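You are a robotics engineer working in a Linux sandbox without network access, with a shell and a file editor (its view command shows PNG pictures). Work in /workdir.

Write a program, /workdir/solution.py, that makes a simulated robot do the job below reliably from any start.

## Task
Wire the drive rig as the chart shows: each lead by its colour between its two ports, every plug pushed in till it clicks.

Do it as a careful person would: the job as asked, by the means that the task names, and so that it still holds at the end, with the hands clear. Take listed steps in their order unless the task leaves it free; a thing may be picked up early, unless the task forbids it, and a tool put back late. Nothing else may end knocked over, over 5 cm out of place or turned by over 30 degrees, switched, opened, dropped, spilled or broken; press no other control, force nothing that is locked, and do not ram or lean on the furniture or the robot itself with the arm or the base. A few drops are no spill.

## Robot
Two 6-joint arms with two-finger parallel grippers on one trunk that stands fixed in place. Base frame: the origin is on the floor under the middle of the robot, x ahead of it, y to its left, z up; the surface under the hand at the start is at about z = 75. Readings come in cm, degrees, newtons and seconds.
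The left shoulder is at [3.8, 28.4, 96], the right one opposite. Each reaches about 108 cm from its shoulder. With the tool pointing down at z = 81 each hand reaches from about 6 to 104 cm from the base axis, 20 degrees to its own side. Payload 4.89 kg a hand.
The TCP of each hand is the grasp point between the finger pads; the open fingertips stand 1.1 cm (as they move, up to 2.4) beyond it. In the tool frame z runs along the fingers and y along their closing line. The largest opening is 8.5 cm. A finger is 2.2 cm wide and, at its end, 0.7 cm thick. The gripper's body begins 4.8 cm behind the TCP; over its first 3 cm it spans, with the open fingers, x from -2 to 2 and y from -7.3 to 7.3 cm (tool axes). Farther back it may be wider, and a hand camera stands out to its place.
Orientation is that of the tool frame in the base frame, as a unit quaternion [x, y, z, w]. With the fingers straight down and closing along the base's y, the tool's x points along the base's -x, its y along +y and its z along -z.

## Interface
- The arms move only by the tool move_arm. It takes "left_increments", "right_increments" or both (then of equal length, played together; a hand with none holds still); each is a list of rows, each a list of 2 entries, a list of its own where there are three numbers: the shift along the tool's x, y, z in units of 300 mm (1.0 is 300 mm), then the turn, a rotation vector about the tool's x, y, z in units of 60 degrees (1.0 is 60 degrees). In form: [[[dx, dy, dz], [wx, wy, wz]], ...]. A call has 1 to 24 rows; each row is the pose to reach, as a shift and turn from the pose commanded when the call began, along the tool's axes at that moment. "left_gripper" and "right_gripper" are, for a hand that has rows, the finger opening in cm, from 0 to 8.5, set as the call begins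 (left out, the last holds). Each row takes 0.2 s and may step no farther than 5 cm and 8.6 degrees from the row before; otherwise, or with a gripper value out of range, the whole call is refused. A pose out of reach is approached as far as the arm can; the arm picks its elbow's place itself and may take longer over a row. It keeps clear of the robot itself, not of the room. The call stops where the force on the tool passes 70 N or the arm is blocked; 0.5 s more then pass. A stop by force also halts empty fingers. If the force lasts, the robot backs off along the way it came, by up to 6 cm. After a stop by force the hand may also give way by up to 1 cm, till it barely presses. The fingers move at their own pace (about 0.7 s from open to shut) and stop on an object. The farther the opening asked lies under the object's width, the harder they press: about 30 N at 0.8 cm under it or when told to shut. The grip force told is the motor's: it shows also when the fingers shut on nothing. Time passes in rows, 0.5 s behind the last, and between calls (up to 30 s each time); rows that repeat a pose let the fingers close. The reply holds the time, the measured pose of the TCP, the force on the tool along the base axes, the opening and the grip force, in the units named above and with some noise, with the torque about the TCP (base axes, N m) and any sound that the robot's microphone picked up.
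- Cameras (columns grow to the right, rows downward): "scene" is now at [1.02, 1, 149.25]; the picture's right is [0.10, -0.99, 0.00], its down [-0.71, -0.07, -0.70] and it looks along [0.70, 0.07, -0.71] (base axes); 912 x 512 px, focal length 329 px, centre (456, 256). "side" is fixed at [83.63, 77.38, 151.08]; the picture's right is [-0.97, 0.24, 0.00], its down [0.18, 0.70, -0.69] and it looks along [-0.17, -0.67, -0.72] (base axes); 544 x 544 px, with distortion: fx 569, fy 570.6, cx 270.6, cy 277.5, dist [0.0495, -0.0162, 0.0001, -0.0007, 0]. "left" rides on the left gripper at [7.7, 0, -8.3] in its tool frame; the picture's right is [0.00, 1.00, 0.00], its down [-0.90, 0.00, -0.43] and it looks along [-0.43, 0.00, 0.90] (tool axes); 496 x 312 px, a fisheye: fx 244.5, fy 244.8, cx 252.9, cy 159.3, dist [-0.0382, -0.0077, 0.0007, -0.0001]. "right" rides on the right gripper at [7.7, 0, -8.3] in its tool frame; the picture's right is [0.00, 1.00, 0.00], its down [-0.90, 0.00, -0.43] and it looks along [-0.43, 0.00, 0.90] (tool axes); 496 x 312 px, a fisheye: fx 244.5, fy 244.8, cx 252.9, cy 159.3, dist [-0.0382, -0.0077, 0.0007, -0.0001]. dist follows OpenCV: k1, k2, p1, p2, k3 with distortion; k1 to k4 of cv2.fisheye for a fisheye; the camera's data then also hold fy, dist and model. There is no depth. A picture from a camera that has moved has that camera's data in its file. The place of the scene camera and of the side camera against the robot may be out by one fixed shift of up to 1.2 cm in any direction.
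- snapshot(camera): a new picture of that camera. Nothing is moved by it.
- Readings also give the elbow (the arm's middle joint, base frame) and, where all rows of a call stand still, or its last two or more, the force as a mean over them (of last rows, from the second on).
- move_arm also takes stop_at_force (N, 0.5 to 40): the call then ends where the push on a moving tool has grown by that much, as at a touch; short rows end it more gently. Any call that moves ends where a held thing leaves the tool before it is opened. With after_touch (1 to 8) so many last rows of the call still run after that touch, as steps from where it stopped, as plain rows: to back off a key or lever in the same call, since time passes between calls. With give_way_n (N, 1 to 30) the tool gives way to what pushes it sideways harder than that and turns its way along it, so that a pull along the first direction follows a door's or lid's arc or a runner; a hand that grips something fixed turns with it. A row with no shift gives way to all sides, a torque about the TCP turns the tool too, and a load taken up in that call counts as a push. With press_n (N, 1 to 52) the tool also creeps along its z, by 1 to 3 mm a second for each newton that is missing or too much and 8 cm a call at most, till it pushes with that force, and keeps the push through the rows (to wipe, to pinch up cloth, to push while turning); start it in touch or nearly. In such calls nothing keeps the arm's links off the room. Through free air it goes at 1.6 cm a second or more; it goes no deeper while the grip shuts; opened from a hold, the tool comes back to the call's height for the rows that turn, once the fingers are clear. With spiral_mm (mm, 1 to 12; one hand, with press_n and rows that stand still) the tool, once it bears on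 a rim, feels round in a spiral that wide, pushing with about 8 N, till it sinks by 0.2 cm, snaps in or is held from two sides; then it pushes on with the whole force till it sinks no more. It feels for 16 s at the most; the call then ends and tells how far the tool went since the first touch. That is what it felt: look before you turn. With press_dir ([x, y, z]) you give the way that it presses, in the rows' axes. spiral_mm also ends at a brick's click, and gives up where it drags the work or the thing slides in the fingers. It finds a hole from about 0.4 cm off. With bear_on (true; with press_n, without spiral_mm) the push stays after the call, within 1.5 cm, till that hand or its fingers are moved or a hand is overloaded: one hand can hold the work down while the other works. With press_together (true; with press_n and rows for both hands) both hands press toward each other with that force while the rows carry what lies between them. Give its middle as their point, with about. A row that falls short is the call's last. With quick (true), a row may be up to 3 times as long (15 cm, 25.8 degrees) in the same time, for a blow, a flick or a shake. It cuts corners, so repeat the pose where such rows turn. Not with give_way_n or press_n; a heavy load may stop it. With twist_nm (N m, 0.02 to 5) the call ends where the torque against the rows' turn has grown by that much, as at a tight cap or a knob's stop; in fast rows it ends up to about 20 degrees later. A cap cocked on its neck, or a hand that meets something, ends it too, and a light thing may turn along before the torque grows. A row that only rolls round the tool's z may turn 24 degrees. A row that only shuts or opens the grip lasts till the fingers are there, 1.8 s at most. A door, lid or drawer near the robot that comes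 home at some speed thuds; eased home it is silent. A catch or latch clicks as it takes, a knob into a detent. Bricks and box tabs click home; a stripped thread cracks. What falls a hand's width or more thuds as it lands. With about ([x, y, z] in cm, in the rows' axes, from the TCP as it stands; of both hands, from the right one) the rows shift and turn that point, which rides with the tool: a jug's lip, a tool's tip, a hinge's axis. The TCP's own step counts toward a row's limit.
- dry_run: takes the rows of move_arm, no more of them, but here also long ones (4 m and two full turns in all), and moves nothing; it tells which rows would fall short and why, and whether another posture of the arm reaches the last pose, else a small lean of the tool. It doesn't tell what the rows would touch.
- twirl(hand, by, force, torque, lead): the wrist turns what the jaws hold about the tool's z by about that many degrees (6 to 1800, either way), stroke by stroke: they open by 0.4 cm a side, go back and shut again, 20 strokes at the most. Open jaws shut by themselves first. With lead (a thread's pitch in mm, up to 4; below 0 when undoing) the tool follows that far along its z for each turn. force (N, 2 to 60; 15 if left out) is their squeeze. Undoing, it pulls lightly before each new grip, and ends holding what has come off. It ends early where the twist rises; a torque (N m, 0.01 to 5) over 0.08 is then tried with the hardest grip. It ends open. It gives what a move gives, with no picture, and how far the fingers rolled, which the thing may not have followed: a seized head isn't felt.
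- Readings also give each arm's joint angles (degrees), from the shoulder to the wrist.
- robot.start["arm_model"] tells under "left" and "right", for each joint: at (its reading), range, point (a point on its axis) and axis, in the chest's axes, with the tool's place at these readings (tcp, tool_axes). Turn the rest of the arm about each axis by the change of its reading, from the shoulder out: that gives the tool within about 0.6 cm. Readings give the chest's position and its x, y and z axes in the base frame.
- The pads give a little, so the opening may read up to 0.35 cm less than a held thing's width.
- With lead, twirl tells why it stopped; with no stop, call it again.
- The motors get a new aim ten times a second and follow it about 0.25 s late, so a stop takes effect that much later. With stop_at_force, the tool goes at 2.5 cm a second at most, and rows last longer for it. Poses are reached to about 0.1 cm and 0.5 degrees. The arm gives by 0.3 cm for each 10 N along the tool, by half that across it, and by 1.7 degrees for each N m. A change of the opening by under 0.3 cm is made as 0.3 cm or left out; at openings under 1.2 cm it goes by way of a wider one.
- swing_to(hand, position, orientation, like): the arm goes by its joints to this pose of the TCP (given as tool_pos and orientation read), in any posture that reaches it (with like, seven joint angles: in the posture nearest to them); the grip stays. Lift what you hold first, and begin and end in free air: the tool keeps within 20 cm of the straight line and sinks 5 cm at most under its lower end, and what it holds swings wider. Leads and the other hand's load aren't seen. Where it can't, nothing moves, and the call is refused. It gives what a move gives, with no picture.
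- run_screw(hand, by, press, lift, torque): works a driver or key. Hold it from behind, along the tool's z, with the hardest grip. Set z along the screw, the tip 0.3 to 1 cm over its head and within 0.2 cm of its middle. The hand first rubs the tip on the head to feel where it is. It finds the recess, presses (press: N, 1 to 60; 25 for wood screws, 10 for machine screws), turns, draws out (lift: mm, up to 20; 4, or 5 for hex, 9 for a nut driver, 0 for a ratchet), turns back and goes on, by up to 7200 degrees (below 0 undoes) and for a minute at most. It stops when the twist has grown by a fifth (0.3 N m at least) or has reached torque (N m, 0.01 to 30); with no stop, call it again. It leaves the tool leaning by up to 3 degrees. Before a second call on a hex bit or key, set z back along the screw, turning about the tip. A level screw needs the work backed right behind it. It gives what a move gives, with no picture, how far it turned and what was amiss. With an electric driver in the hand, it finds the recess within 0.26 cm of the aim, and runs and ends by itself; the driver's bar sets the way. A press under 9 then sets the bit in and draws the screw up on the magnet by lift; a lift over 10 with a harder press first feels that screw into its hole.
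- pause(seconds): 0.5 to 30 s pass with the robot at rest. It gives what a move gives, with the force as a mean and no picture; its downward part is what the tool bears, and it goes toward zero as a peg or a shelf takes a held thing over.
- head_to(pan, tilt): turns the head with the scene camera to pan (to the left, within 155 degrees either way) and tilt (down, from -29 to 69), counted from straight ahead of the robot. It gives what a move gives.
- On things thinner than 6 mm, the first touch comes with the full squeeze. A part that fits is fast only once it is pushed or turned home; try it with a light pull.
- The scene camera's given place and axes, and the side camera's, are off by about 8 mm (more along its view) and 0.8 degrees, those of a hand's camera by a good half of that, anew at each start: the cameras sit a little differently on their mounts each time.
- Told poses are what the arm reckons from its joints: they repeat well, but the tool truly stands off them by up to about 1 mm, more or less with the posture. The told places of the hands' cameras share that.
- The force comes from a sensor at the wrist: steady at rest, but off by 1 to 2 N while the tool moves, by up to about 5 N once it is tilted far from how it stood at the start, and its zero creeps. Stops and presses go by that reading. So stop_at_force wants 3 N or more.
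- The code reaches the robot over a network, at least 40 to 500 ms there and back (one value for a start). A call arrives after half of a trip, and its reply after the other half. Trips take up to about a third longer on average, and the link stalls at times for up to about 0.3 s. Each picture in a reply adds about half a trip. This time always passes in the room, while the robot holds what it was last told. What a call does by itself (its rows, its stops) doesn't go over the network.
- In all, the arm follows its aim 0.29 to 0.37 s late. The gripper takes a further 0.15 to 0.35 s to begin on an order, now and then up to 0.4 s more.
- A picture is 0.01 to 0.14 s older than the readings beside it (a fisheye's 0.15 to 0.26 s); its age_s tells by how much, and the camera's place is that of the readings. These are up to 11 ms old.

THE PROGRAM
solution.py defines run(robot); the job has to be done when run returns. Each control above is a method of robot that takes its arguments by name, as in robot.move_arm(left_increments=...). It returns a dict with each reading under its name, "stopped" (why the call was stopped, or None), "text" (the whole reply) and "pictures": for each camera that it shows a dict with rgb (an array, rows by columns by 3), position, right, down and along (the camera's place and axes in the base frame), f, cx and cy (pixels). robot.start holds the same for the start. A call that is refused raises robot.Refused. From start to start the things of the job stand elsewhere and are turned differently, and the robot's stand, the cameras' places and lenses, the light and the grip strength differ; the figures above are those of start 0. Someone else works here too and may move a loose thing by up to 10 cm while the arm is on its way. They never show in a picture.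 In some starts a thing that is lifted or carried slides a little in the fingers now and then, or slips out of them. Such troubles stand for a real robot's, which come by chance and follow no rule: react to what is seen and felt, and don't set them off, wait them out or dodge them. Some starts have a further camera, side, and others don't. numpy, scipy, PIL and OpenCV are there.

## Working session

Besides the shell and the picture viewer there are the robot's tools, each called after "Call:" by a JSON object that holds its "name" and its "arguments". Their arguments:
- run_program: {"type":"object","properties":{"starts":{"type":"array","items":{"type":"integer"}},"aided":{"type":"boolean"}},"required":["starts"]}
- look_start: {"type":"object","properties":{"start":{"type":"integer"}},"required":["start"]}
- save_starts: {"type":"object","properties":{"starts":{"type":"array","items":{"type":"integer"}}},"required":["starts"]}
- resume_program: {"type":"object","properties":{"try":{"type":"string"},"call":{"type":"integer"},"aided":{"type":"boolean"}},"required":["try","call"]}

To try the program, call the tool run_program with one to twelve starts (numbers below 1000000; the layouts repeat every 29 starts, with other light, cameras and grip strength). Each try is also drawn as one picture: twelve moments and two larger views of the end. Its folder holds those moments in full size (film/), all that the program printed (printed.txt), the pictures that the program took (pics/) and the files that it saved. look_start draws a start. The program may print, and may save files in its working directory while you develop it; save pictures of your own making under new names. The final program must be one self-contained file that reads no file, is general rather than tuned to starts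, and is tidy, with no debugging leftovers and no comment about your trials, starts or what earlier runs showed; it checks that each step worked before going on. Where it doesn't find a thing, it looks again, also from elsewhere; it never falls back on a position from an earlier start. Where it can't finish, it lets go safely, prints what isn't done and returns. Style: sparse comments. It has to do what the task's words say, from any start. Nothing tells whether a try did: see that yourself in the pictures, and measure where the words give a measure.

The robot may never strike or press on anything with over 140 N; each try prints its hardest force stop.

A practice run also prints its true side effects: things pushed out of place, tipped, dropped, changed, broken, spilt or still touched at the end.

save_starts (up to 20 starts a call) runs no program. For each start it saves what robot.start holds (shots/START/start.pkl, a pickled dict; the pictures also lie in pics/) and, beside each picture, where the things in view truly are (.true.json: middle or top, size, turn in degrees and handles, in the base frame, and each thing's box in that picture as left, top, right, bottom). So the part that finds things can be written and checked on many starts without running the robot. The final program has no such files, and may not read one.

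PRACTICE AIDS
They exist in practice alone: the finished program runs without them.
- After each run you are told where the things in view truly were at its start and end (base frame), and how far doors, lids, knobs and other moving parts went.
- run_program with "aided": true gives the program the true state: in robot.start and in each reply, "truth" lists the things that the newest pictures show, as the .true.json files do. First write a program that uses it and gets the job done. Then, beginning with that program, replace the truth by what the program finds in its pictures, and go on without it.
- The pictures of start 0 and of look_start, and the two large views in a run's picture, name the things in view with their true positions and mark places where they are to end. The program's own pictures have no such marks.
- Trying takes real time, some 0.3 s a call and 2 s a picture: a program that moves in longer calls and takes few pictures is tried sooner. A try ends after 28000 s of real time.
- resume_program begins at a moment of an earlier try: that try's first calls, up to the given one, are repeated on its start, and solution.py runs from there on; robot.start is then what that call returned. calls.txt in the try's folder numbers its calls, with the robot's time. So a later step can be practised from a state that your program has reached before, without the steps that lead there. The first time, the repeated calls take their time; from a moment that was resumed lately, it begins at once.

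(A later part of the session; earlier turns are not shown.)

```bash
cd /workdir && ls -la . dev runs && cat build.sh && wc -l dev/*.py
```

```text
.:
total 96
drwxr-xr-x  9 agent agent  4096 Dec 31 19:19 .
drwxr-xr-x 22 root  root   4096 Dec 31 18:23 ..
drwxr-xr-x  2 agent agent  4096 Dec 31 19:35 __pycache__
-rwxr-xr-x  1 agent agent   133 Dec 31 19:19 build.sh
drwxr-xr-x  2 agent agent  4096 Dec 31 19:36 dev
drwxr-xr-x  2 agent agent  4096 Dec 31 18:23 pics
drwxr-xr-x 22 agent agent  4096 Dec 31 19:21 runs
drwxr-xr-x 31 agent agent  4096 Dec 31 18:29 shots
-rw-r--r--  1 agent agent 54755 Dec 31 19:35 solution.py
drwxr-xr-x  3 agent agent  4096 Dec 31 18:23 start0
drwxr-xr-x  2 agent agent  4096 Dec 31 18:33 v

dev:
total 144
drwxr-xr-x 2 agent agent  4096 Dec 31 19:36 .
drwxr-xr-x 9 agent agent  4096 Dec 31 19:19 ..
-rw-r--r-- 1 agent agent  5479 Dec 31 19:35 arm.py
-rw-r--r-- 1 agent agent   487 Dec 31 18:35 ba0.pkl
-rw-r--r-- 1 agent agent  1937 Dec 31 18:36 base.py
-rw-r--r-- 1 agent agent   611 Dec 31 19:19 data.py
-rw-r--r-- 1 agent agent  4450 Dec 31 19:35 dbg.py
-rw-r--r-- 1 agent agent  1443 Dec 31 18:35 geo.py
-rw-r--r-- 1 agent agent 24083 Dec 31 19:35 job.py
-rw-r--r-- 1 agent agent   881 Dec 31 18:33 mont.py
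-rw-r--r-- 1 agent agent  1161 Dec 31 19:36 replay.py
-rw-r--r-- 1 agent agent  7519 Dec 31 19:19 rig.py
-rw-r--r-- 1 agent agent 13224 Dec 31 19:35 see.py
-rw-r--r-- 1 agent agent  1244 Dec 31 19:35 sum.py
-rw-r--r-- 1 agent agent  2147 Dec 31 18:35 t1.py
-rw-r--r-- 1 agent agent   588 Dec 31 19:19 t10.py
-rw-r--r-- 1 agent agent   785 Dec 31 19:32 t11.py
-rw-r--r-- 1 agent agent   849 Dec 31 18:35 t2.py
-rw-r--r-- 1 agent agent   837 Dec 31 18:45 t3.py
-rw-r--r-- 1 agent agent   980 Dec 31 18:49 t4.py
-rw-r--r-- 1 agent agent   442 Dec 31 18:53 t5.py
-rw-r--r-- 1 agent agent  2093 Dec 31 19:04 t6.py
-rw-r--r-- 1 agent agent   715 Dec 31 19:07 t7.py
-rw-r--r-- 1 agent agent  1529 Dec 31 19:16 t8.py
-rw-r--r-- 1 agent agent   684 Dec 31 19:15 t9.py

runs:
total 88
drwxr-xr-x 22 agent agent 4096 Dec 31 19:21 .
drwxr-xr-x  9 agent agent 4096 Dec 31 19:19 ..
drwxr-xr-x  4 agent agent 4096 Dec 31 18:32 003_start0
drwxr-xr-x  4 agent agent 4096 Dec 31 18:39 004_start0
drwxr-xr-x  4 agent agent 4096 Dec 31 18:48 005_start16
drwxr-xr-x  4 agent agent 4096 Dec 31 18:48 005_start7
drwxr-xr-x  4 agent agent 4096 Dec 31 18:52 006_start1
drwxr-xr-x  4 agent agent 4096 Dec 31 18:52 006_start10
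drwxr-xr-x  4 agent agent 4096 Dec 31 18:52 006_start11
drwxr-xr-x  4 agent agent 4096 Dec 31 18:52 006_start12
drwxr-xr-x  4 agent agent 4096 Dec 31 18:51 006_start14
drwxr-xr-x  4 agent agent 4096 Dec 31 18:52 006_start15
drwxr-xr-x  4 agent agent 4096 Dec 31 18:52 006_start2
drwxr-xr-x  4 agent agent 4096 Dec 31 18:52 006_start24
drwxr-xr-x  4 agent agent 4096 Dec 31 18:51 006_start26
drwxr-xr-x  4 agent agent 4096 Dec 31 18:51 006_start3
drwxr-xr-x  4 agent agent 4096 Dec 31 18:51 006_start8
drwxr-xr-x  4 agent agent 4096 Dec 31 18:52 006_start9
drwxr-xr-x  4 agent agent 4096 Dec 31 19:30 007_start1
drwxr-xr-x  4 agent agent 4096 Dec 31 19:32 007_start11
drwxr-xr-x  4 agent agent 4096 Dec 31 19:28 007_start14
drwxr-xr-x  4 agent agent 4096 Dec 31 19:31 007_start15
#!/bin/bash
cd /workdir; cat dev/rig.py dev/arm.py dev/see.py dev/dbg.py dev/job.py > solution.py; python3 -m py_compile solution.py
  114 dev/arm.py
   39 dev/base.py
   13 dev/data.py
   81 dev/dbg.py
   29 dev/geo.py
  417 dev/job.py
   14 dev/mont.py
   21 dev/replay.py
  157 dev/rig.py
  242 dev/see.py
   20 dev/sum.py
   29 dev/t1.py
   11 dev/t10.py
   16 dev/t11.py
   17 dev/t2.py
   16 dev/t3.py
   17 dev/t4.py
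   14 dev/t5.py
   38 dev/t6.py
   18 dev/t7.py
   27 dev/t8.py
   10 dev/t9.py
 1360 total
```

```bash
cd /workdir && cat dev/rig.py dev/arm.py
```

```text
from collections import Counter, namedtuple
from functools import partial
from itertools import product

import cv2
import numpy as np
from scipy import ndimage
from scipy.optimize import least_squares
from scipy.sparse import csr_matrix
from scipy.sparse.csgraph import dijkstra
from scipy.spatial.distance import cdist
from scipy.spatial.transform import Rotation as Rot

TABLE = 75.0
# Rig frame: origin on the table under the middle of the port row, x into the boxes, y to the left.
PORT_Y = np.array([33.75, 24.25, 14.75, 9.75, 4.75, -0.25, -9.75, -19.25, -24.25, -33.75])
PORT_Z = 3.6
SQUARE = (5, 7, 8, 9)
BOXES = (('yellow', 33.75, 4.2), (None, 24.25, 2.75), ('red', 7.25, 10.6), (None, -9.75, 2.75),
         ('green', -21.75, 5.4), ('blue', -33.75, 2.9))
BOX_TOP = 6.5
BOARD_Y = 41.0

def rot_z(a):
    return Rot.from_euler('z', a, degrees=True).as_matrix()

class View:
    """A picture with its camera; mount corrects the told place (cm) and axes (degrees)."""
    def __init__(self, pic, mount=np.zeros(6)):
        self.pic = pic
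        self.rgb = pic['rgb']
        axes = np.array([pic['right'], pic['down'], pic['along']], float).T
        self.at = np.array(pic['position'], float) + axes @ mount[:3]
        self.axes = axes @ Rot.from_rotvec(mount[3:], degrees=True).as_matrix()

    def project(self, points):
        pic = self.pic
        q = (np.asarray(points, float) - self.at) @ self.axes
        if pic.get('model') == 'fisheye':
            r = np.maximum(np.hypot(q[..., 0], q[..., 1]), 1e-9)
            t = np.arctan2(r, q[..., 2])
            s = t * np.polyval([*pic['dist'][::-1], 1], np.minimum(t, 1.6) ** 2) / r
        else:
            s = 1 / np.maximum(q[..., 2], 1e-3)
        return np.stack([pic['cx'] + pic['f'] * q[..., 0] * s,
                         pic['cy'] + pic.get('fy', pic['f']) * q[..., 1] * s], -1)

    def sample(self, image, points):
        uv = self.project(points).astype(np.float32)
        return cv2.remap(image, uv[..., 0], uv[..., 1], cv2.INTER_LINEAR)

class Rig:
    def __init__(self, x, y, z, yaw):
        self.origin, self.yaw, self.axes = np.array([x, y, z], float), yaw, rot_z(yaw)
    def world(self, p):
        return np.asarray(p, float) @ self.axes.T + self.origin
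    def local(self, p):
        return (np.asarray(p, float) - self.origin) @ self.axes
    def port(self, k):
        return self.world([0, PORT_Y[k], PORT_Z])

def tints(rgb):
    c = cv2.GaussianBlur(rgb.astype(np.float32), (0, 0), 1.0)
    r, g, b = np.moveaxis(c / (c.sum(-1, keepdims=True) + 30), -1, 0)
    raw = {'red': r - np.maximum(g, b) - 0.05, 'green': g - np.maximum(r, b),
           'blue': b - np.maximum(r, g) - 0.1, 'yellow': np.minimum(r, g) - b - 0.08}
    return {k: np.clip(v / 0.12, 0, 1) for k, v in raw.items()}

def rough_rig(view):
    """The pose at which the four coloured boxes best cover their colours, and its score."""
    tint = tints(view.rgb)
    def scores(poses):
        total = np.zeros(len(poses))
        c, s = np.cos(np.radians(poses[:, 2:])), np.sin(np.radians(poses[:, 2:]))
        for colour, y, half in BOXES:
            if colour is None:
                continue
            inside = [(0, y + half * k, z) for k in (-0.8, 0, 0.8) for z in (1.8, 3.0, 4.3)]
            outside = [(0, y + (half + 1.8) * k, 2.5) for k in (-1, 1)] + [(-0.8, y + half * k, 0.2) for k in (-0.6, 0.6)]
            p = np.array(inside + outside)
            w = np.r_[np.full(len(inside), 1 / len(inside)), np.full(len(outside), -1 / len(outside))]
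            pts = np.stack([poses[:, :1] + c * p[:, 0] - s * p[:, 1], poses[:, 1:2] + s * p[:, 0] + c * p[:, 1],
                            TABLE + p[:, 2] + 0 * c], -1)
            total += view.sample(tint[colour], pts) @ w
        return total
    best = np.array([82.0, 0, 0])
    for span, step in (((26, 30, 24), (2, 2, 3)), ((3, 3, 4), (0.3, 0.3, 0.5))):
        grid = np.stack(np.meshgrid(*[np.arange(-a, a + b / 2, b) for a, b in zip(span, step)]), -1).reshape(-1, 3) + best
        score = scores(grid)
        near = score > score.max() - 0.1
        best = grid[near].mean(0) if step[0] < 1 else grid[score.argmax()]
    return Rig(best[0], best[1], TABLE, best[2]), score.max() / 4

FACE_PX = 0.04
def port_template(square):
    half = np.array([1.0, 0.8] if square else [0.65, 0.65])
    y, z = np.meshgrid(*[np.arange(-round(h / FACE_PX), round(h / FACE_PX) + 1) * FACE_PX for h in half])
    edge = np.maximum(abs(y) - 0.64, abs(z) - 0.44) if square else np.hypot(y, z) - 0.29
    return np.clip(edge / 0.12 + 0.5, 0, 1).astype(np.float32)

def port_response(view, rig, k, reach, depth=0.0):
    """How like port k the rig's face looks at offsets of up to reach from its expected place."""
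    template = port_template(k in SQUARE)
    n = round(reach / FACE_PX)
    y, z = np.meshgrid(*[(np.arange(m + 2 * n) - (m - 1) / 2 - n) * FACE_PX for m in template.shape[::-1]])
    points = rig.world(np.stack([depth + 0 * y, PORT_Y[k] + y, PORT_Z + z], -1))
    patch = view.sample(view.rgb.max(-1).astype(np.float32), points)
    response = cv2.matchTemplate(patch, template, cv2.TM_CCOEFF_NORMED)
    return np.where(cv2.matchTemplate((patch < 8).astype(np.float32), template * 0 + 1, cv2.TM_CCORR) > 3, 0, response)

def peak(response):
    i, j = np.unravel_index(response.argmax(), response.shape)
    if not (0 < i < response.shape[0] - 1 and 0 < j < response.shape[1] - 1):
        return np.zeros(2), 0.0
    def vertex(a, b, c):
        return 0.5 * (a - c) / min(a - 2 * b + c, -1e-9)
    at = np.array([j + vertex(*response[i, j - 1:j + 2]), i + vertex(*response[i - 1:i + 2, j])])
    return (at - (np.array(response.shape[::-1]) - 1) / 2) * FACE_PX, response[i, j]

def ports_in_view(view, rig):
    out = []
    for k in range(len(PORT_Y)):
        d = rig.local(view.at) - [0, PORT_Y[k], PORT_Z]
        u, v = view.project(rig.port(k))
        if np.linalg.norm(d) < 32 and -d[0] > 0.5 * np.linalg.norm(d) and 10 < u < view.rgb.shape[1] - 10 and 10 < v < view.rgb.shape[0] - 10:
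            out.append(k)
    return out

def find_ports(view, rig, reach):
    """Pixels of the ports, matched first as one row and then one by one."""
    ks = ports_in_view(view, rig)
    if not ks:
        return {}
    best = (-1, rig)
    for depth in np.arange(-reach, reach + 0.1, 0.5):
        total = sum(np.clip(cv2.dilate(port_response(view, rig, k, reach, depth), np.ones((5, 5))), 0, 1) ** 3 for k in ks)
        shift, score = peak(cv2.GaussianBlur(total, (0, 0), 2))
        if score > best[0]:
            best = (score, Rig(*rig.world([depth, *shift]), rig.yaw))
    found = {}
    for k in ks:
        shift, score = peak(port_response(view, best[1], k, 0.5))
        if score > 0.75:
            found[k] = view.project(best[1].world([0, PORT_Y[k] + shift[0], PORT_Z + shift[1]]))
    return found

def adjust(sights, rig, mounts):
    """Fits the rig's pose and both cameras' mounts to the seen ports."""
    def unpack(x):
        return Rig(*x[:4]), {'left': x[4:10], 'right': x[10:16]}
    def residual(x):
        r, m = unpack(x)
        parts = [(View(pic, m[hand]).project([r.port(k) for k in found]) - list(found.values())).ravel()
                 for hand, pic, found in sights if found]
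        return np.r_[np.concatenate(parts) / 0.5, x[4:] / 0.6, (x[2] - TABLE) / 1.0]
    fit = least_squares(residual, np.r_[rig.origin, rig.yaw, mounts['left'], mounts['right']], loss='soft_l1', f_scale=1.5)
    return *unpack(fit.x), 0.5 * np.median(abs(fit.fun))

HANDS = {'left': 1, 'right': -1}
DOWN = np.diag([-1.0, 1, -1])

def tool_axes(yaw, pitch=0.0, roll=0.0):
    """Fingers down, camera behind them facing the heading yaw; pitch swings the fingertips forward."""
    return Rot.from_euler('ZYX', [yaw, -pitch, roll], degrees=True).as_matrix() @ DOWN

def wrap(a):
    return (a + 180) % 360 - 180

def in_reach(hand, pose, margin=0.5):
    """Whether the elbow stays bent and the wrist within its roll at a pose."""
    side, along = HANDS[hand], tool_axes(*pose[3:])[:, 2]
    wrist = pose[:3] - 24.2 * along - [6, 42 * side, 96]
    azimuth = np.arctan2(wrist[1], wrist[0]) + side * np.arcsin(13.4 / max(np.hypot(*wrist[:2]), 14))
    outward = np.cross(along, [-np.sin(azimuth), np.cos(azimuth), 0])
    stretch = np.sum((wrist - 10 * outward / np.linalg.norm(outward)) ** 2) - 13.4 ** 2
    return 25 ** 2 < stretch < (81 - 2 * margin) ** 2 and abs(pose[3] - np.degrees(azimuth)) < 174 - 20 * margin

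class Arms:
    """Poses are [x, y, z, yaw, pitch, roll] of the TCP."""
    def __init__(self, robot):
        self.robot, self.now = robot, robot.start
        self.aim_yaw = dict.fromkeys(HANDS, 0.0)
        self.heard = []
        self.mount = {hand: np.zeros(6) for hand in HANDS}

    def axes(self, hand):
        return Rot.from_quat(self.now[hand + '_orientation']).as_matrix()

    def pose(self, hand):
        yaw, pitch, roll = Rot.from_matrix(self.axes(hand) @ DOWN).as_euler('ZYX', degrees=True)
        yaw = self.aim_yaw[hand] + wrap(yaw - self.aim_yaw[hand])
        return np.array([*self.now[hand + '_tool_pos'], yaw, -pitch, roll])

    def width(self, hand):
        return self.now[hand + '_gripper_width']

    def force(self, hand):
        return np.array(self.now[hand + '_ft_force'])

    def call(self, **args):
        self.now = self.robot.move_arm(**args)
        if self.now.get('heard'):
            self.heard.append(self.now['heard'])
        return self.now['stopped']

    def move(self, paths, grips=None, step=4.5, hold=0, **options):
        """Takes each hand through its poses in straight lines; returns why it was stopped, if it was."""
        tracks = {}
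        for hand, path in paths.items():
            track = [self.pose(hand)]
            for goal in np.array(path, float).reshape(-1, 6):
                start = track[-1]
                n = int(np.ceil(max(np.linalg.norm((goal - start)[:3]) / step, np.linalg.norm((goal - start)[3:]) / 7.0, 1)))
                track += [start + (goal - start) * k / n for k in range(1, n + 1)]
            tracks[hand] = track[1:]
        total = max(map(len, tracks.values())) + hold
        for first in range(0, total, 22):
            args, count = dict(options), min(22, total - first)
            for hand, track in tracks.items():
                at, axes = self.pose(hand)[:3], self.axes(hand)
                poses = [track[min(first + k, len(track) - 1)] for k in range(count)]
                args[hand + '_increments'] = [
                    [((p[:3] - at) @ axes / 30).tolist(),
                     (Rot.from_matrix(axes.T @ tool_axes(*p[3:])).as_rotvec(degrees=True) / 60).tolist()] for p in poses]
                self.aim_yaw[hand] = poses[-1][3]
                if grips and hand in grips:
                    args[hand + '_gripper'] = grips[hand]
            if self.call(**args):
                break
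        return self.now['stopped']

    def go(self, hand, *path, grip=None, **options):
        return self.move({hand: path}, None if grip is None else {hand: grip}, **options)

    def stay(self, hand, rows=1, grip=None, **options):
        if grip is not None:
            options[hand + '_gripper'] = grip
        return self.call(**{hand + '_increments': [[[0, 0, 0], [0, 0, 0]]] * rows}, **options)

    def nudge(self, hand, shift, hold=0, **options):
        """Shifts the hand's aim, whatever load it is under."""
        rows = int(np.linalg.norm(shift) / 0.8) + 1
        return self.call(**{hand + '_increments': [[(shift @ self.axes(hand) / 30 * min(k + 1, rows) / rows).tolist(), [0, 0, 0]]
                                                   for k in range(rows + hold)]}, **options)

    def picture(self, camera):
        return self.robot.snapshot(camera=camera)['pictures'][camera]

    def view(self, hand):
        view = View(self.picture(hand), self.mount[hand])
        view.clear = clear_pixels(view, self.pose(hand)[:3], self.axes(hand), self.width(hand))
        return view

def park_pose(hand):
    return [50, 48 * HANDS[hand], 102, 0, 0, 0]

CAL_VIEWS = ((-13, 24, 9, 0, 25), (-10, 22, 8, 35, 10), (-14, 18, 10, 0, 45), (-9, 19, 8, -35, 10), (-7, 17, 6.5, 0, 10))
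def locate_rig(arms):
    arms.move({h: [park_pose(h)] for h in HANDS}, dict.fromkeys(HANDS, 8.5))
    rig, score = rough_rig(View(arms.picture('scene')))
    sights = []
    for n, (x, y, z, yaw, pitch) in enumerate(CAL_VIEWS):
        arms.move({h: [[*rig.world([x, y * s, z]), rig.yaw + yaw * s, pitch, 0]] for h, s in HANDS.items()}, hold=2)
        for h in HANDS:
            pic = arms.picture(h)
            sights.append((h, pic, find_ports(View(pic, arms.mount[h]), rig, 4.0 if n == 0 else 1.5)))
        rig, arms.mount, err = adjust(sights, rig, arms.mount)
    sights = [(h, pic, find_ports(View(pic, arms.mount[h]), rig, 0.5)) for h, pic, _ in sights]
    rig, arms.mount, err = adjust(sights, rig, arms.mount)
    print('rig', rig.origin, rig.yaw, err, [len(s[2]) for s in sights])  # dbg
    return rig
```

```bash
cd /workdir && cat dev/see.py
```

```text
COLOURS = ('red', 'yellow', 'green', 'blue', 'white')
TIP = 2.4
BODY = np.array([1.38, 0.75, 0.7])
TAIL = 2.4
LEAD = 33.7
STRIDE = 0.5

def gripper_boxes(width):
    """The gripper as boxes (low corner, high corner) in the tool frame."""
    h = width / 2
    side = [((-1.1, h, -1.2), (1.1, h + 0.7, TIP)), ((-1.1, h, -1.2), (1.1, h + 1.3, 1.7)),
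            ((-1.4, h, -3.2), (1.4, h + 3.0, -1.0)), ((-1.9, 0, -5.0), (1.9, h + 3.8, -3.2)),
            ((-1.9, 0, -10.3), (1.9, 7.0, -5.0))]
    mirrored = [((lo[0], -hi[1], lo[2]), (hi[0], -lo[1], hi[2])) for lo, hi in side]
    return side + mirrored + [((-5.6, -3.8, -20), (3.8, 3.8, -8.2)), ((3.8, -1.8, -11), (9.5, 1.8, -8))]

def box_points(lo, hi, step):
    return np.stack(np.meshgrid(*[np.linspace(a, b, int(np.ceil((b - a) / step)) + 1) for a, b in zip(lo, hi)]), -1).reshape(-1, len(lo))

def outline(view, solids):
    """The pixels that convex solids, each given by its points, cover."""
    mask = np.zeros(view.rgb.shape[:2], np.uint8)
    for points in solids:
        pixels = np.clip(view.project(points), -2000, 2000)
        cv2.fillConvexPoly(mask, cv2.convexHull(np.round(pixels).astype(np.int32)), 1)
    return mask

def clear_pixels(view, at, axes, width):
    """Where a hand camera's picture shows neither its own fingers nor the lens's rim."""
    mask = np.zeros(view.rgb.shape[:2], np.uint8)
    cv2.circle(mask, (int(view.pic['cx']), int(view.pic['cy'])), int(0.97 * view.pic['f']), 1, -1)
    hidden = outline(view, [box_points(lo, hi, 1.5) @ axes.T + at for lo, hi in gripper_boxes(width)[:10]])
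    mask[cv2.dilate(hidden, np.ones((5, 5))) > 0] = 0
    mask[[0, -1]] = mask[:, [0, -1]] = 0
    return mask

class Grid:
    """Square cells over the table in the rig's frame; rows run along x and columns along y."""
    def __init__(self, low, high, cell):
        self.low, self.cell = np.array(low, float), cell
        self.xy = np.stack(np.meshgrid(*[np.arange(a, b, cell) for a, b in zip(low, high)], indexing='ij'), -1)
        self.shape = self.xy.shape[:2]

    def read(self, image, xy):
        ij = (np.asarray(xy, float)[..., :2] - self.low) / self.cell
        return ndimage.map_coordinates(image, ij.reshape(-1, 2).T, order=1).reshape(ij.shape[:-1])

    def blur(self, image, sigma):
        return cv2.GaussianBlur(image, (0, 0), sigma / self.cell)

def ramp(v, a, b):
    return np.clip((v - a) / (b - a), 0, 1)

def heading_vector(angle):
    return np.array([np.cos(np.radians(angle)), np.sin(np.radians(angle))])

def bearing(v):
    return np.degrees(np.arctan2(v[..., 1], v[..., 0]))

def gap(points, others):
    """The distance from each point to the nearest of the others."""
    return cdist(np.reshape(points, (-1, 2)), np.vstack([others, [1e3, 1e3]])).min(1)

def on_board(p, margin):
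    return (p[..., 0] > -margin) & (abs(p[..., 1]) < BOARD_Y)

def contrast(view, rig, grid, seated, height):
    """Log colours at a height over the table, those of the bare table round about, and each cell's sharpness."""
    points = rig.world(np.dstack([grid.xy, np.full(grid.shape, height)]))
    ray = points - view.at
    distance = np.linalg.norm(ray, axis=-1)
    sharp = view.pic['f'] * -ray[..., 2] / distance ** 2
    plugs = [rig.world(box_points((-3.0, -0.95, -0.9), (0, 0.95, 0.9), 3) + [0, PORT_Y[k], PORT_Z]) for k in seated]
    clear = view.clear * (1 - outline(view, plugs))
    valid = (view.sample(clear.astype(np.float32), points) > 0.99) & (sharp > 2.2) & (-ray[..., 2] > 0.4 * distance)
    valid &= ~on_board(rig.local(points + ray * (height - BODY[2]) / -ray[..., 2:]), 0.3)
    log = np.log(view.sample(view.rgb.astype(np.float32), points) + 8)
    if valid.sum() < 50:
        return log, log, np.zeros(grid.shape)
    tone = log - log.mean(-1, keepdims=True)
    bare = valid & (np.linalg.norm(tone - np.median(tone[valid][::7], axis=0), axis=-1) < 0.2)

    def small(image):
        return cv2.resize(image.astype(np.float32), None, fx=grid.cell / 0.45, fy=grid.cell / 0.45, interpolation=cv2.INTER_AREA)

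    fill = cv2.GaussianBlur(small(log * bare[..., None]), (0, 0), 6) / (cv2.GaussianBlur(small(bare), (0, 0), 6)[..., None] + 1e-6)
    coarse = np.where(small(bare)[..., None] > 0.99, small(log), fill)
    ground = cv2.medianBlur(np.clip((coarse - 3) * 98 + 0.5, 0, 255).astype(np.uint8), 13).astype(np.float32) / 98 + 3
    ground = cv2.resize(ground, grid.shape[::-1])
    glare = ramp(ground[..., 0], np.log(225), np.log(260))
    return np.where(valid[..., None], log, ground), ground, valid * sharp * (1 - 0.6 * glare)

def colour_evidence(log, ground, grid):
    gain = 1 + 0.8 * ramp(ground[..., :1], np.log(205), np.log(250))
    r, g, b = np.moveaxis(grid.blur((log - ground) * gain, 0.07), -1, 0)
    across, up = r - (g + b) / 2, (g - b) * 0.866
    hue, strength = np.degrees(np.arctan2(up, across)), np.hypot(across, up)

    def near(centre, half):
        return ramp(abs(wrap(hue - centre)), half + 6, half - 6)

    found = {'red': near(-5, 28) * ramp(strength, 0.15, 0.35) * np.maximum(ramp(g, 0.05, -0.05), ramp(r - g, 0.25, 0.35)),
             'yellow': near(47, 22) * ramp(strength, 0.12, 0.28) * ramp(b - 0.5 * r, -0.12, -0.22) * ramp(r, -0.3, -0.15)
             * ~on_board(grid.xy, 0.8),
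             'green': near(128, 35) * ramp(strength, 0.1, 0.24),
             'blue': near(-135, 35) * ramp(strength, 0.07, 0.18) * ramp(log[..., 2] - log[..., 0], 0.28, 0.4),
             'white': ramp(2 * r - b, 0.12, 0.28) * ramp(b - 0.5 * r, -0.22, -0.12) * ramp(g, -0.05, 0.02) * ramp(r - g, 0.35, 0.25)}
    window = np.ones((2 * round(0.4 / grid.cell) + 1,) * 2)
    for colour, e in found.items():
        level = (e * np.minimum(2 * r - b if colour == 'white' else strength, 0.9)).astype(np.float32)
        found[colour] = (e * ramp(level / (cv2.dilate(level, window) + 1e-6), 0.2, 0.5)).astype(np.float32)
    return found

class Plug:
    def __init__(self, colour, xy, heading, score):
        self.colour, self.xy, self.heading, self.score = colour, np.array(xy, float), wrap(heading), score

    def point(self, along, across=0.0):
        return self.xy + np.multiply.outer(along, heading_vector(self.heading)) + np.multiply.outer(across, heading_vector(self.heading + 90))

def plug_kernel(xy, heading, slant, pale):
    """Positive on a plug as seen at a slant, negative round it; a pale plug's nose may look like its body."""
    turn = rot_z(heading)[:2, :2]
    p, s = xy @ turn, slant @ turn
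    body = np.min([np.max(abs(p - s * z) - BODY[:2], -1) for z in np.linspace(-0.55, 0.55, 5)], 0)
    radius = np.interp(p[..., 0], [-TAIL, -BODY[0]], [0.3, 0.5]) * np.hypot(1, s[1])
    tail = np.maximum(abs(p[..., 1]) - radius, abs(p[..., 0] + 1.2) - 1.2)
    edge = np.minimum(body, tail)
    inside = ramp(edge, 0.08, -0.08)
    ring = ramp(edge, 0.6, 0.4) * (1 - inside) * (p[..., 0] > -TAIL)
    if pale:
        ring *= (p[..., 0] < 0) | (abs(p[..., 1]) > 0.65 + 0.4 * abs(s[1]))
    return (inside / inside.sum() - ring / ring.sum()).astype(np.float32) / 2

class Bench:
    """What lies on the table, from the sharpest of some views at each place."""
    def __init__(self, views, rig, grid, seated=(), height=BODY[2]):
        self.grid, self.height = grid, height
        log, ground, sharp = map(np.array, zip(*[contrast(view, rig, grid, seated, height) for view in views]))
        best, self.known = sharp.argmax(0), sharp.max(0) > 0
        self.eyes = np.array([rig.local(view.at) for view in views])[best]
        self.colour = colour_evidence(*[np.take_along_axis(a, best[None, ..., None], 0)[0] for a in (log, ground)], grid)

    def slant(self, xy):
        """How far aside a point at xy is seen for each cm of its height."""
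        ij = np.clip(np.round((xy - self.grid.low) / self.grid.cell).astype(int), 0, np.array(self.grid.shape) - 1)
        eye = self.eyes[ij[..., 0], ij[..., 1]]
        return (xy - eye[..., :2]) / (eye[..., 2:] - self.height)

    def socket_tail(self, k):
        xy = np.array([-BODY[0] - TAIL, PORT_Y[k]])
        return xy + 1.1 * (PORT_Z - BODY[2]) * self.slant(xy)

    def others(self, colour):
        return np.max([e for c, e in self.colour.items() if c != colour], 0)

    def fit(self, colour, xy, headings, reach, fine=(-8, -6, -4, -2, 0, 2, 4, 6, 8)):
        """The plug that best explains the colour near xy."""
        own, cell = self.colour[colour], 0.08
        signed = (own - (1 - own) * (1 - self.others(colour))) * self.known
        span = np.arange(-36, 37) * cell
        wide = np.arange(-36 - round(reach / cell), 37 + round(reach / cell)) * cell
        patch = self.grid.read(signed, np.stack(np.meshgrid(wide, wide, indexing='ij'), -1) + xy).astype(np.float32)
        slant, cells = self.slant(xy), np.stack(np.meshgrid(span, span, indexing='ij'), -1)

        def best(angles):
            fits = []
            for heading in angles:
                response = cv2.matchTemplate(patch, plug_kernel(cells, heading, slant, colour == 'white'), cv2.TM_CCORR)
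                at = np.array(np.unravel_index(response.argmax(), response.shape))
                fits.append(Plug(colour, xy + (at - round(reach / cell)) * cell, heading, float(response.max())))
            return max(fits, key=lambda plug: plug.score)

        return best(best(headings).heading + np.array(fine))

    def plugs(self, colour):
        """Likely plugs of a colour, the best first."""
        mass = self.grid.blur(self.colour[colour], 0.55)
        peaks = (mass == cv2.dilate(mass, np.ones((15, 15)))) & (mass > 0.4)
        found = []
        for xy in self.grid.xy[peaks][np.argsort(-mass[peaks])][:6]:
            if all(np.linalg.norm(xy - plug.xy) > 1.5 for plug in found):
                found.append(self.fit(colour, xy, np.arange(0, 360, 15), 1.0))
        return sorted(found, key=lambda plug: -plug.score)

    def tracer(self, colour, start):
        """A function that gives the cable's way from start to a point, or to as far as it is seen, and its unseen length."""
        own = cv2.dilate(self.colour[colour], np.ones((2, 2)))[::2, ::2]
        excuse = np.maximum(cv2.dilate(self.others(colour), np.ones((3, 3))), ~self.known & ~on_board(self.grid.xy, 0.5))[::2, ::2]
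        cost = 0.1 + (1 - own) * (1 - 0.6 * excuse)
        index, xy = np.arange(cost.size).reshape(cost.shape), self.grid.xy[::2, ::2].reshape(-1, 2)
        pairs = [(index[:, :-1], index[:, 1:]), (index[:-1], index[1:]), (index[:-1, :-1], index[1:, 1:]), (index[:-1, 1:], index[1:, :-1])]
        a, b = (np.concatenate([pair[k].ravel() for pair in pairs]) for k in (0, 1))
        weight = (cost.flat[a] + cost.flat[b]) / 2 * np.linalg.norm(xy[a] - xy[b], axis=1)
        first = gap(xy, start).argmin()
        spent, before = dijkstra(csr_matrix((weight, (a, b)), (cost.size, cost.size)), False, first, True)

        def trace(end=None):
            nodes = [(spent * (spent < 6.5) * (own.ravel() > 0.8)).argmax() if end is None else gap(xy, end).argmin()]
            while nodes[-1] != first:
                nodes.append(before[nodes[-1]])
            path = xy[nodes[::-1]]
            path = ndimage.gaussian_filter1d(path + 0.5 * self.slant(path), 1.5, axis=0, mode='nearest')
            length = np.r_[0, np.cumsum(np.linalg.norm(np.diff(path, axis=0), axis=1))]
            marks = np.arange(0, length[-1] + STRIDE, STRIDE)
            unseen = np.mean((1 - own.flat[nodes]) * (1 - excuse.flat[nodes])) * length[-1]
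            return np.stack([np.interp(marks, length, path[:, k]) for k in (0, 1)], -1), unseen

        return trace

    def leaves(self, colour, k):
        """Whether a cable of the colour leaves port k."""
        return self.grid.read(self.colour[colour], self.socket_tail(k) + box_points((-1.6, -1), (0, 1), 0.15)).mean() > 0.06

    def lead(self, colour, ports):
        """A lead's cable and its loose plugs, given the ports that it is in; None where it isn't made out."""
        if len(ports) == 2:
            return self.tracer(colour, self.socket_tail(ports[0]))(self.socket_tail(ports[1]))[0], []
        plugs = [plug for plug in self.plugs(colour) if plug.score > 0.4][:4]
        if not plugs and not ports:
            return None
        first = None if ports else plugs.pop(0)
        trace = self.tracer(colour, self.socket_tail(ports[0]) if ports else first.xy)
        merit, last = 0.38, None
        for plug in plugs:
            way, unseen = trace(plug.xy)
            misfit = abs(len(way) * STRIDE + TAIL * len(ports) - LEAD)
            doubt = 0.04 * np.clip(misfit - 1.5, 0, 6) + 0.03 * max(unseen - 2, 0)
            if len(way) > 12 and plug.score - doubt > merit:
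                merit, last, cable = plug.score - doubt, plug, way
        if last is None:
            cable, unseen = trace()
            if not 24 < len(cable) < 80 or unseen > 4:
                return None
        ends = []
        for end, way in ((last, cable), (first, cable[::-1]))[:2 - len(ports)]:
            heading = bearing(way[-1] - way[-7])
            plug = self.fit(colour, end.xy, heading + np.arange(-45, 46, 15), 0.8) if end else Plug(colour, way[-1], heading, 0)
            plug.cable = way
            ends.append(plug)
        return cable, ends
```

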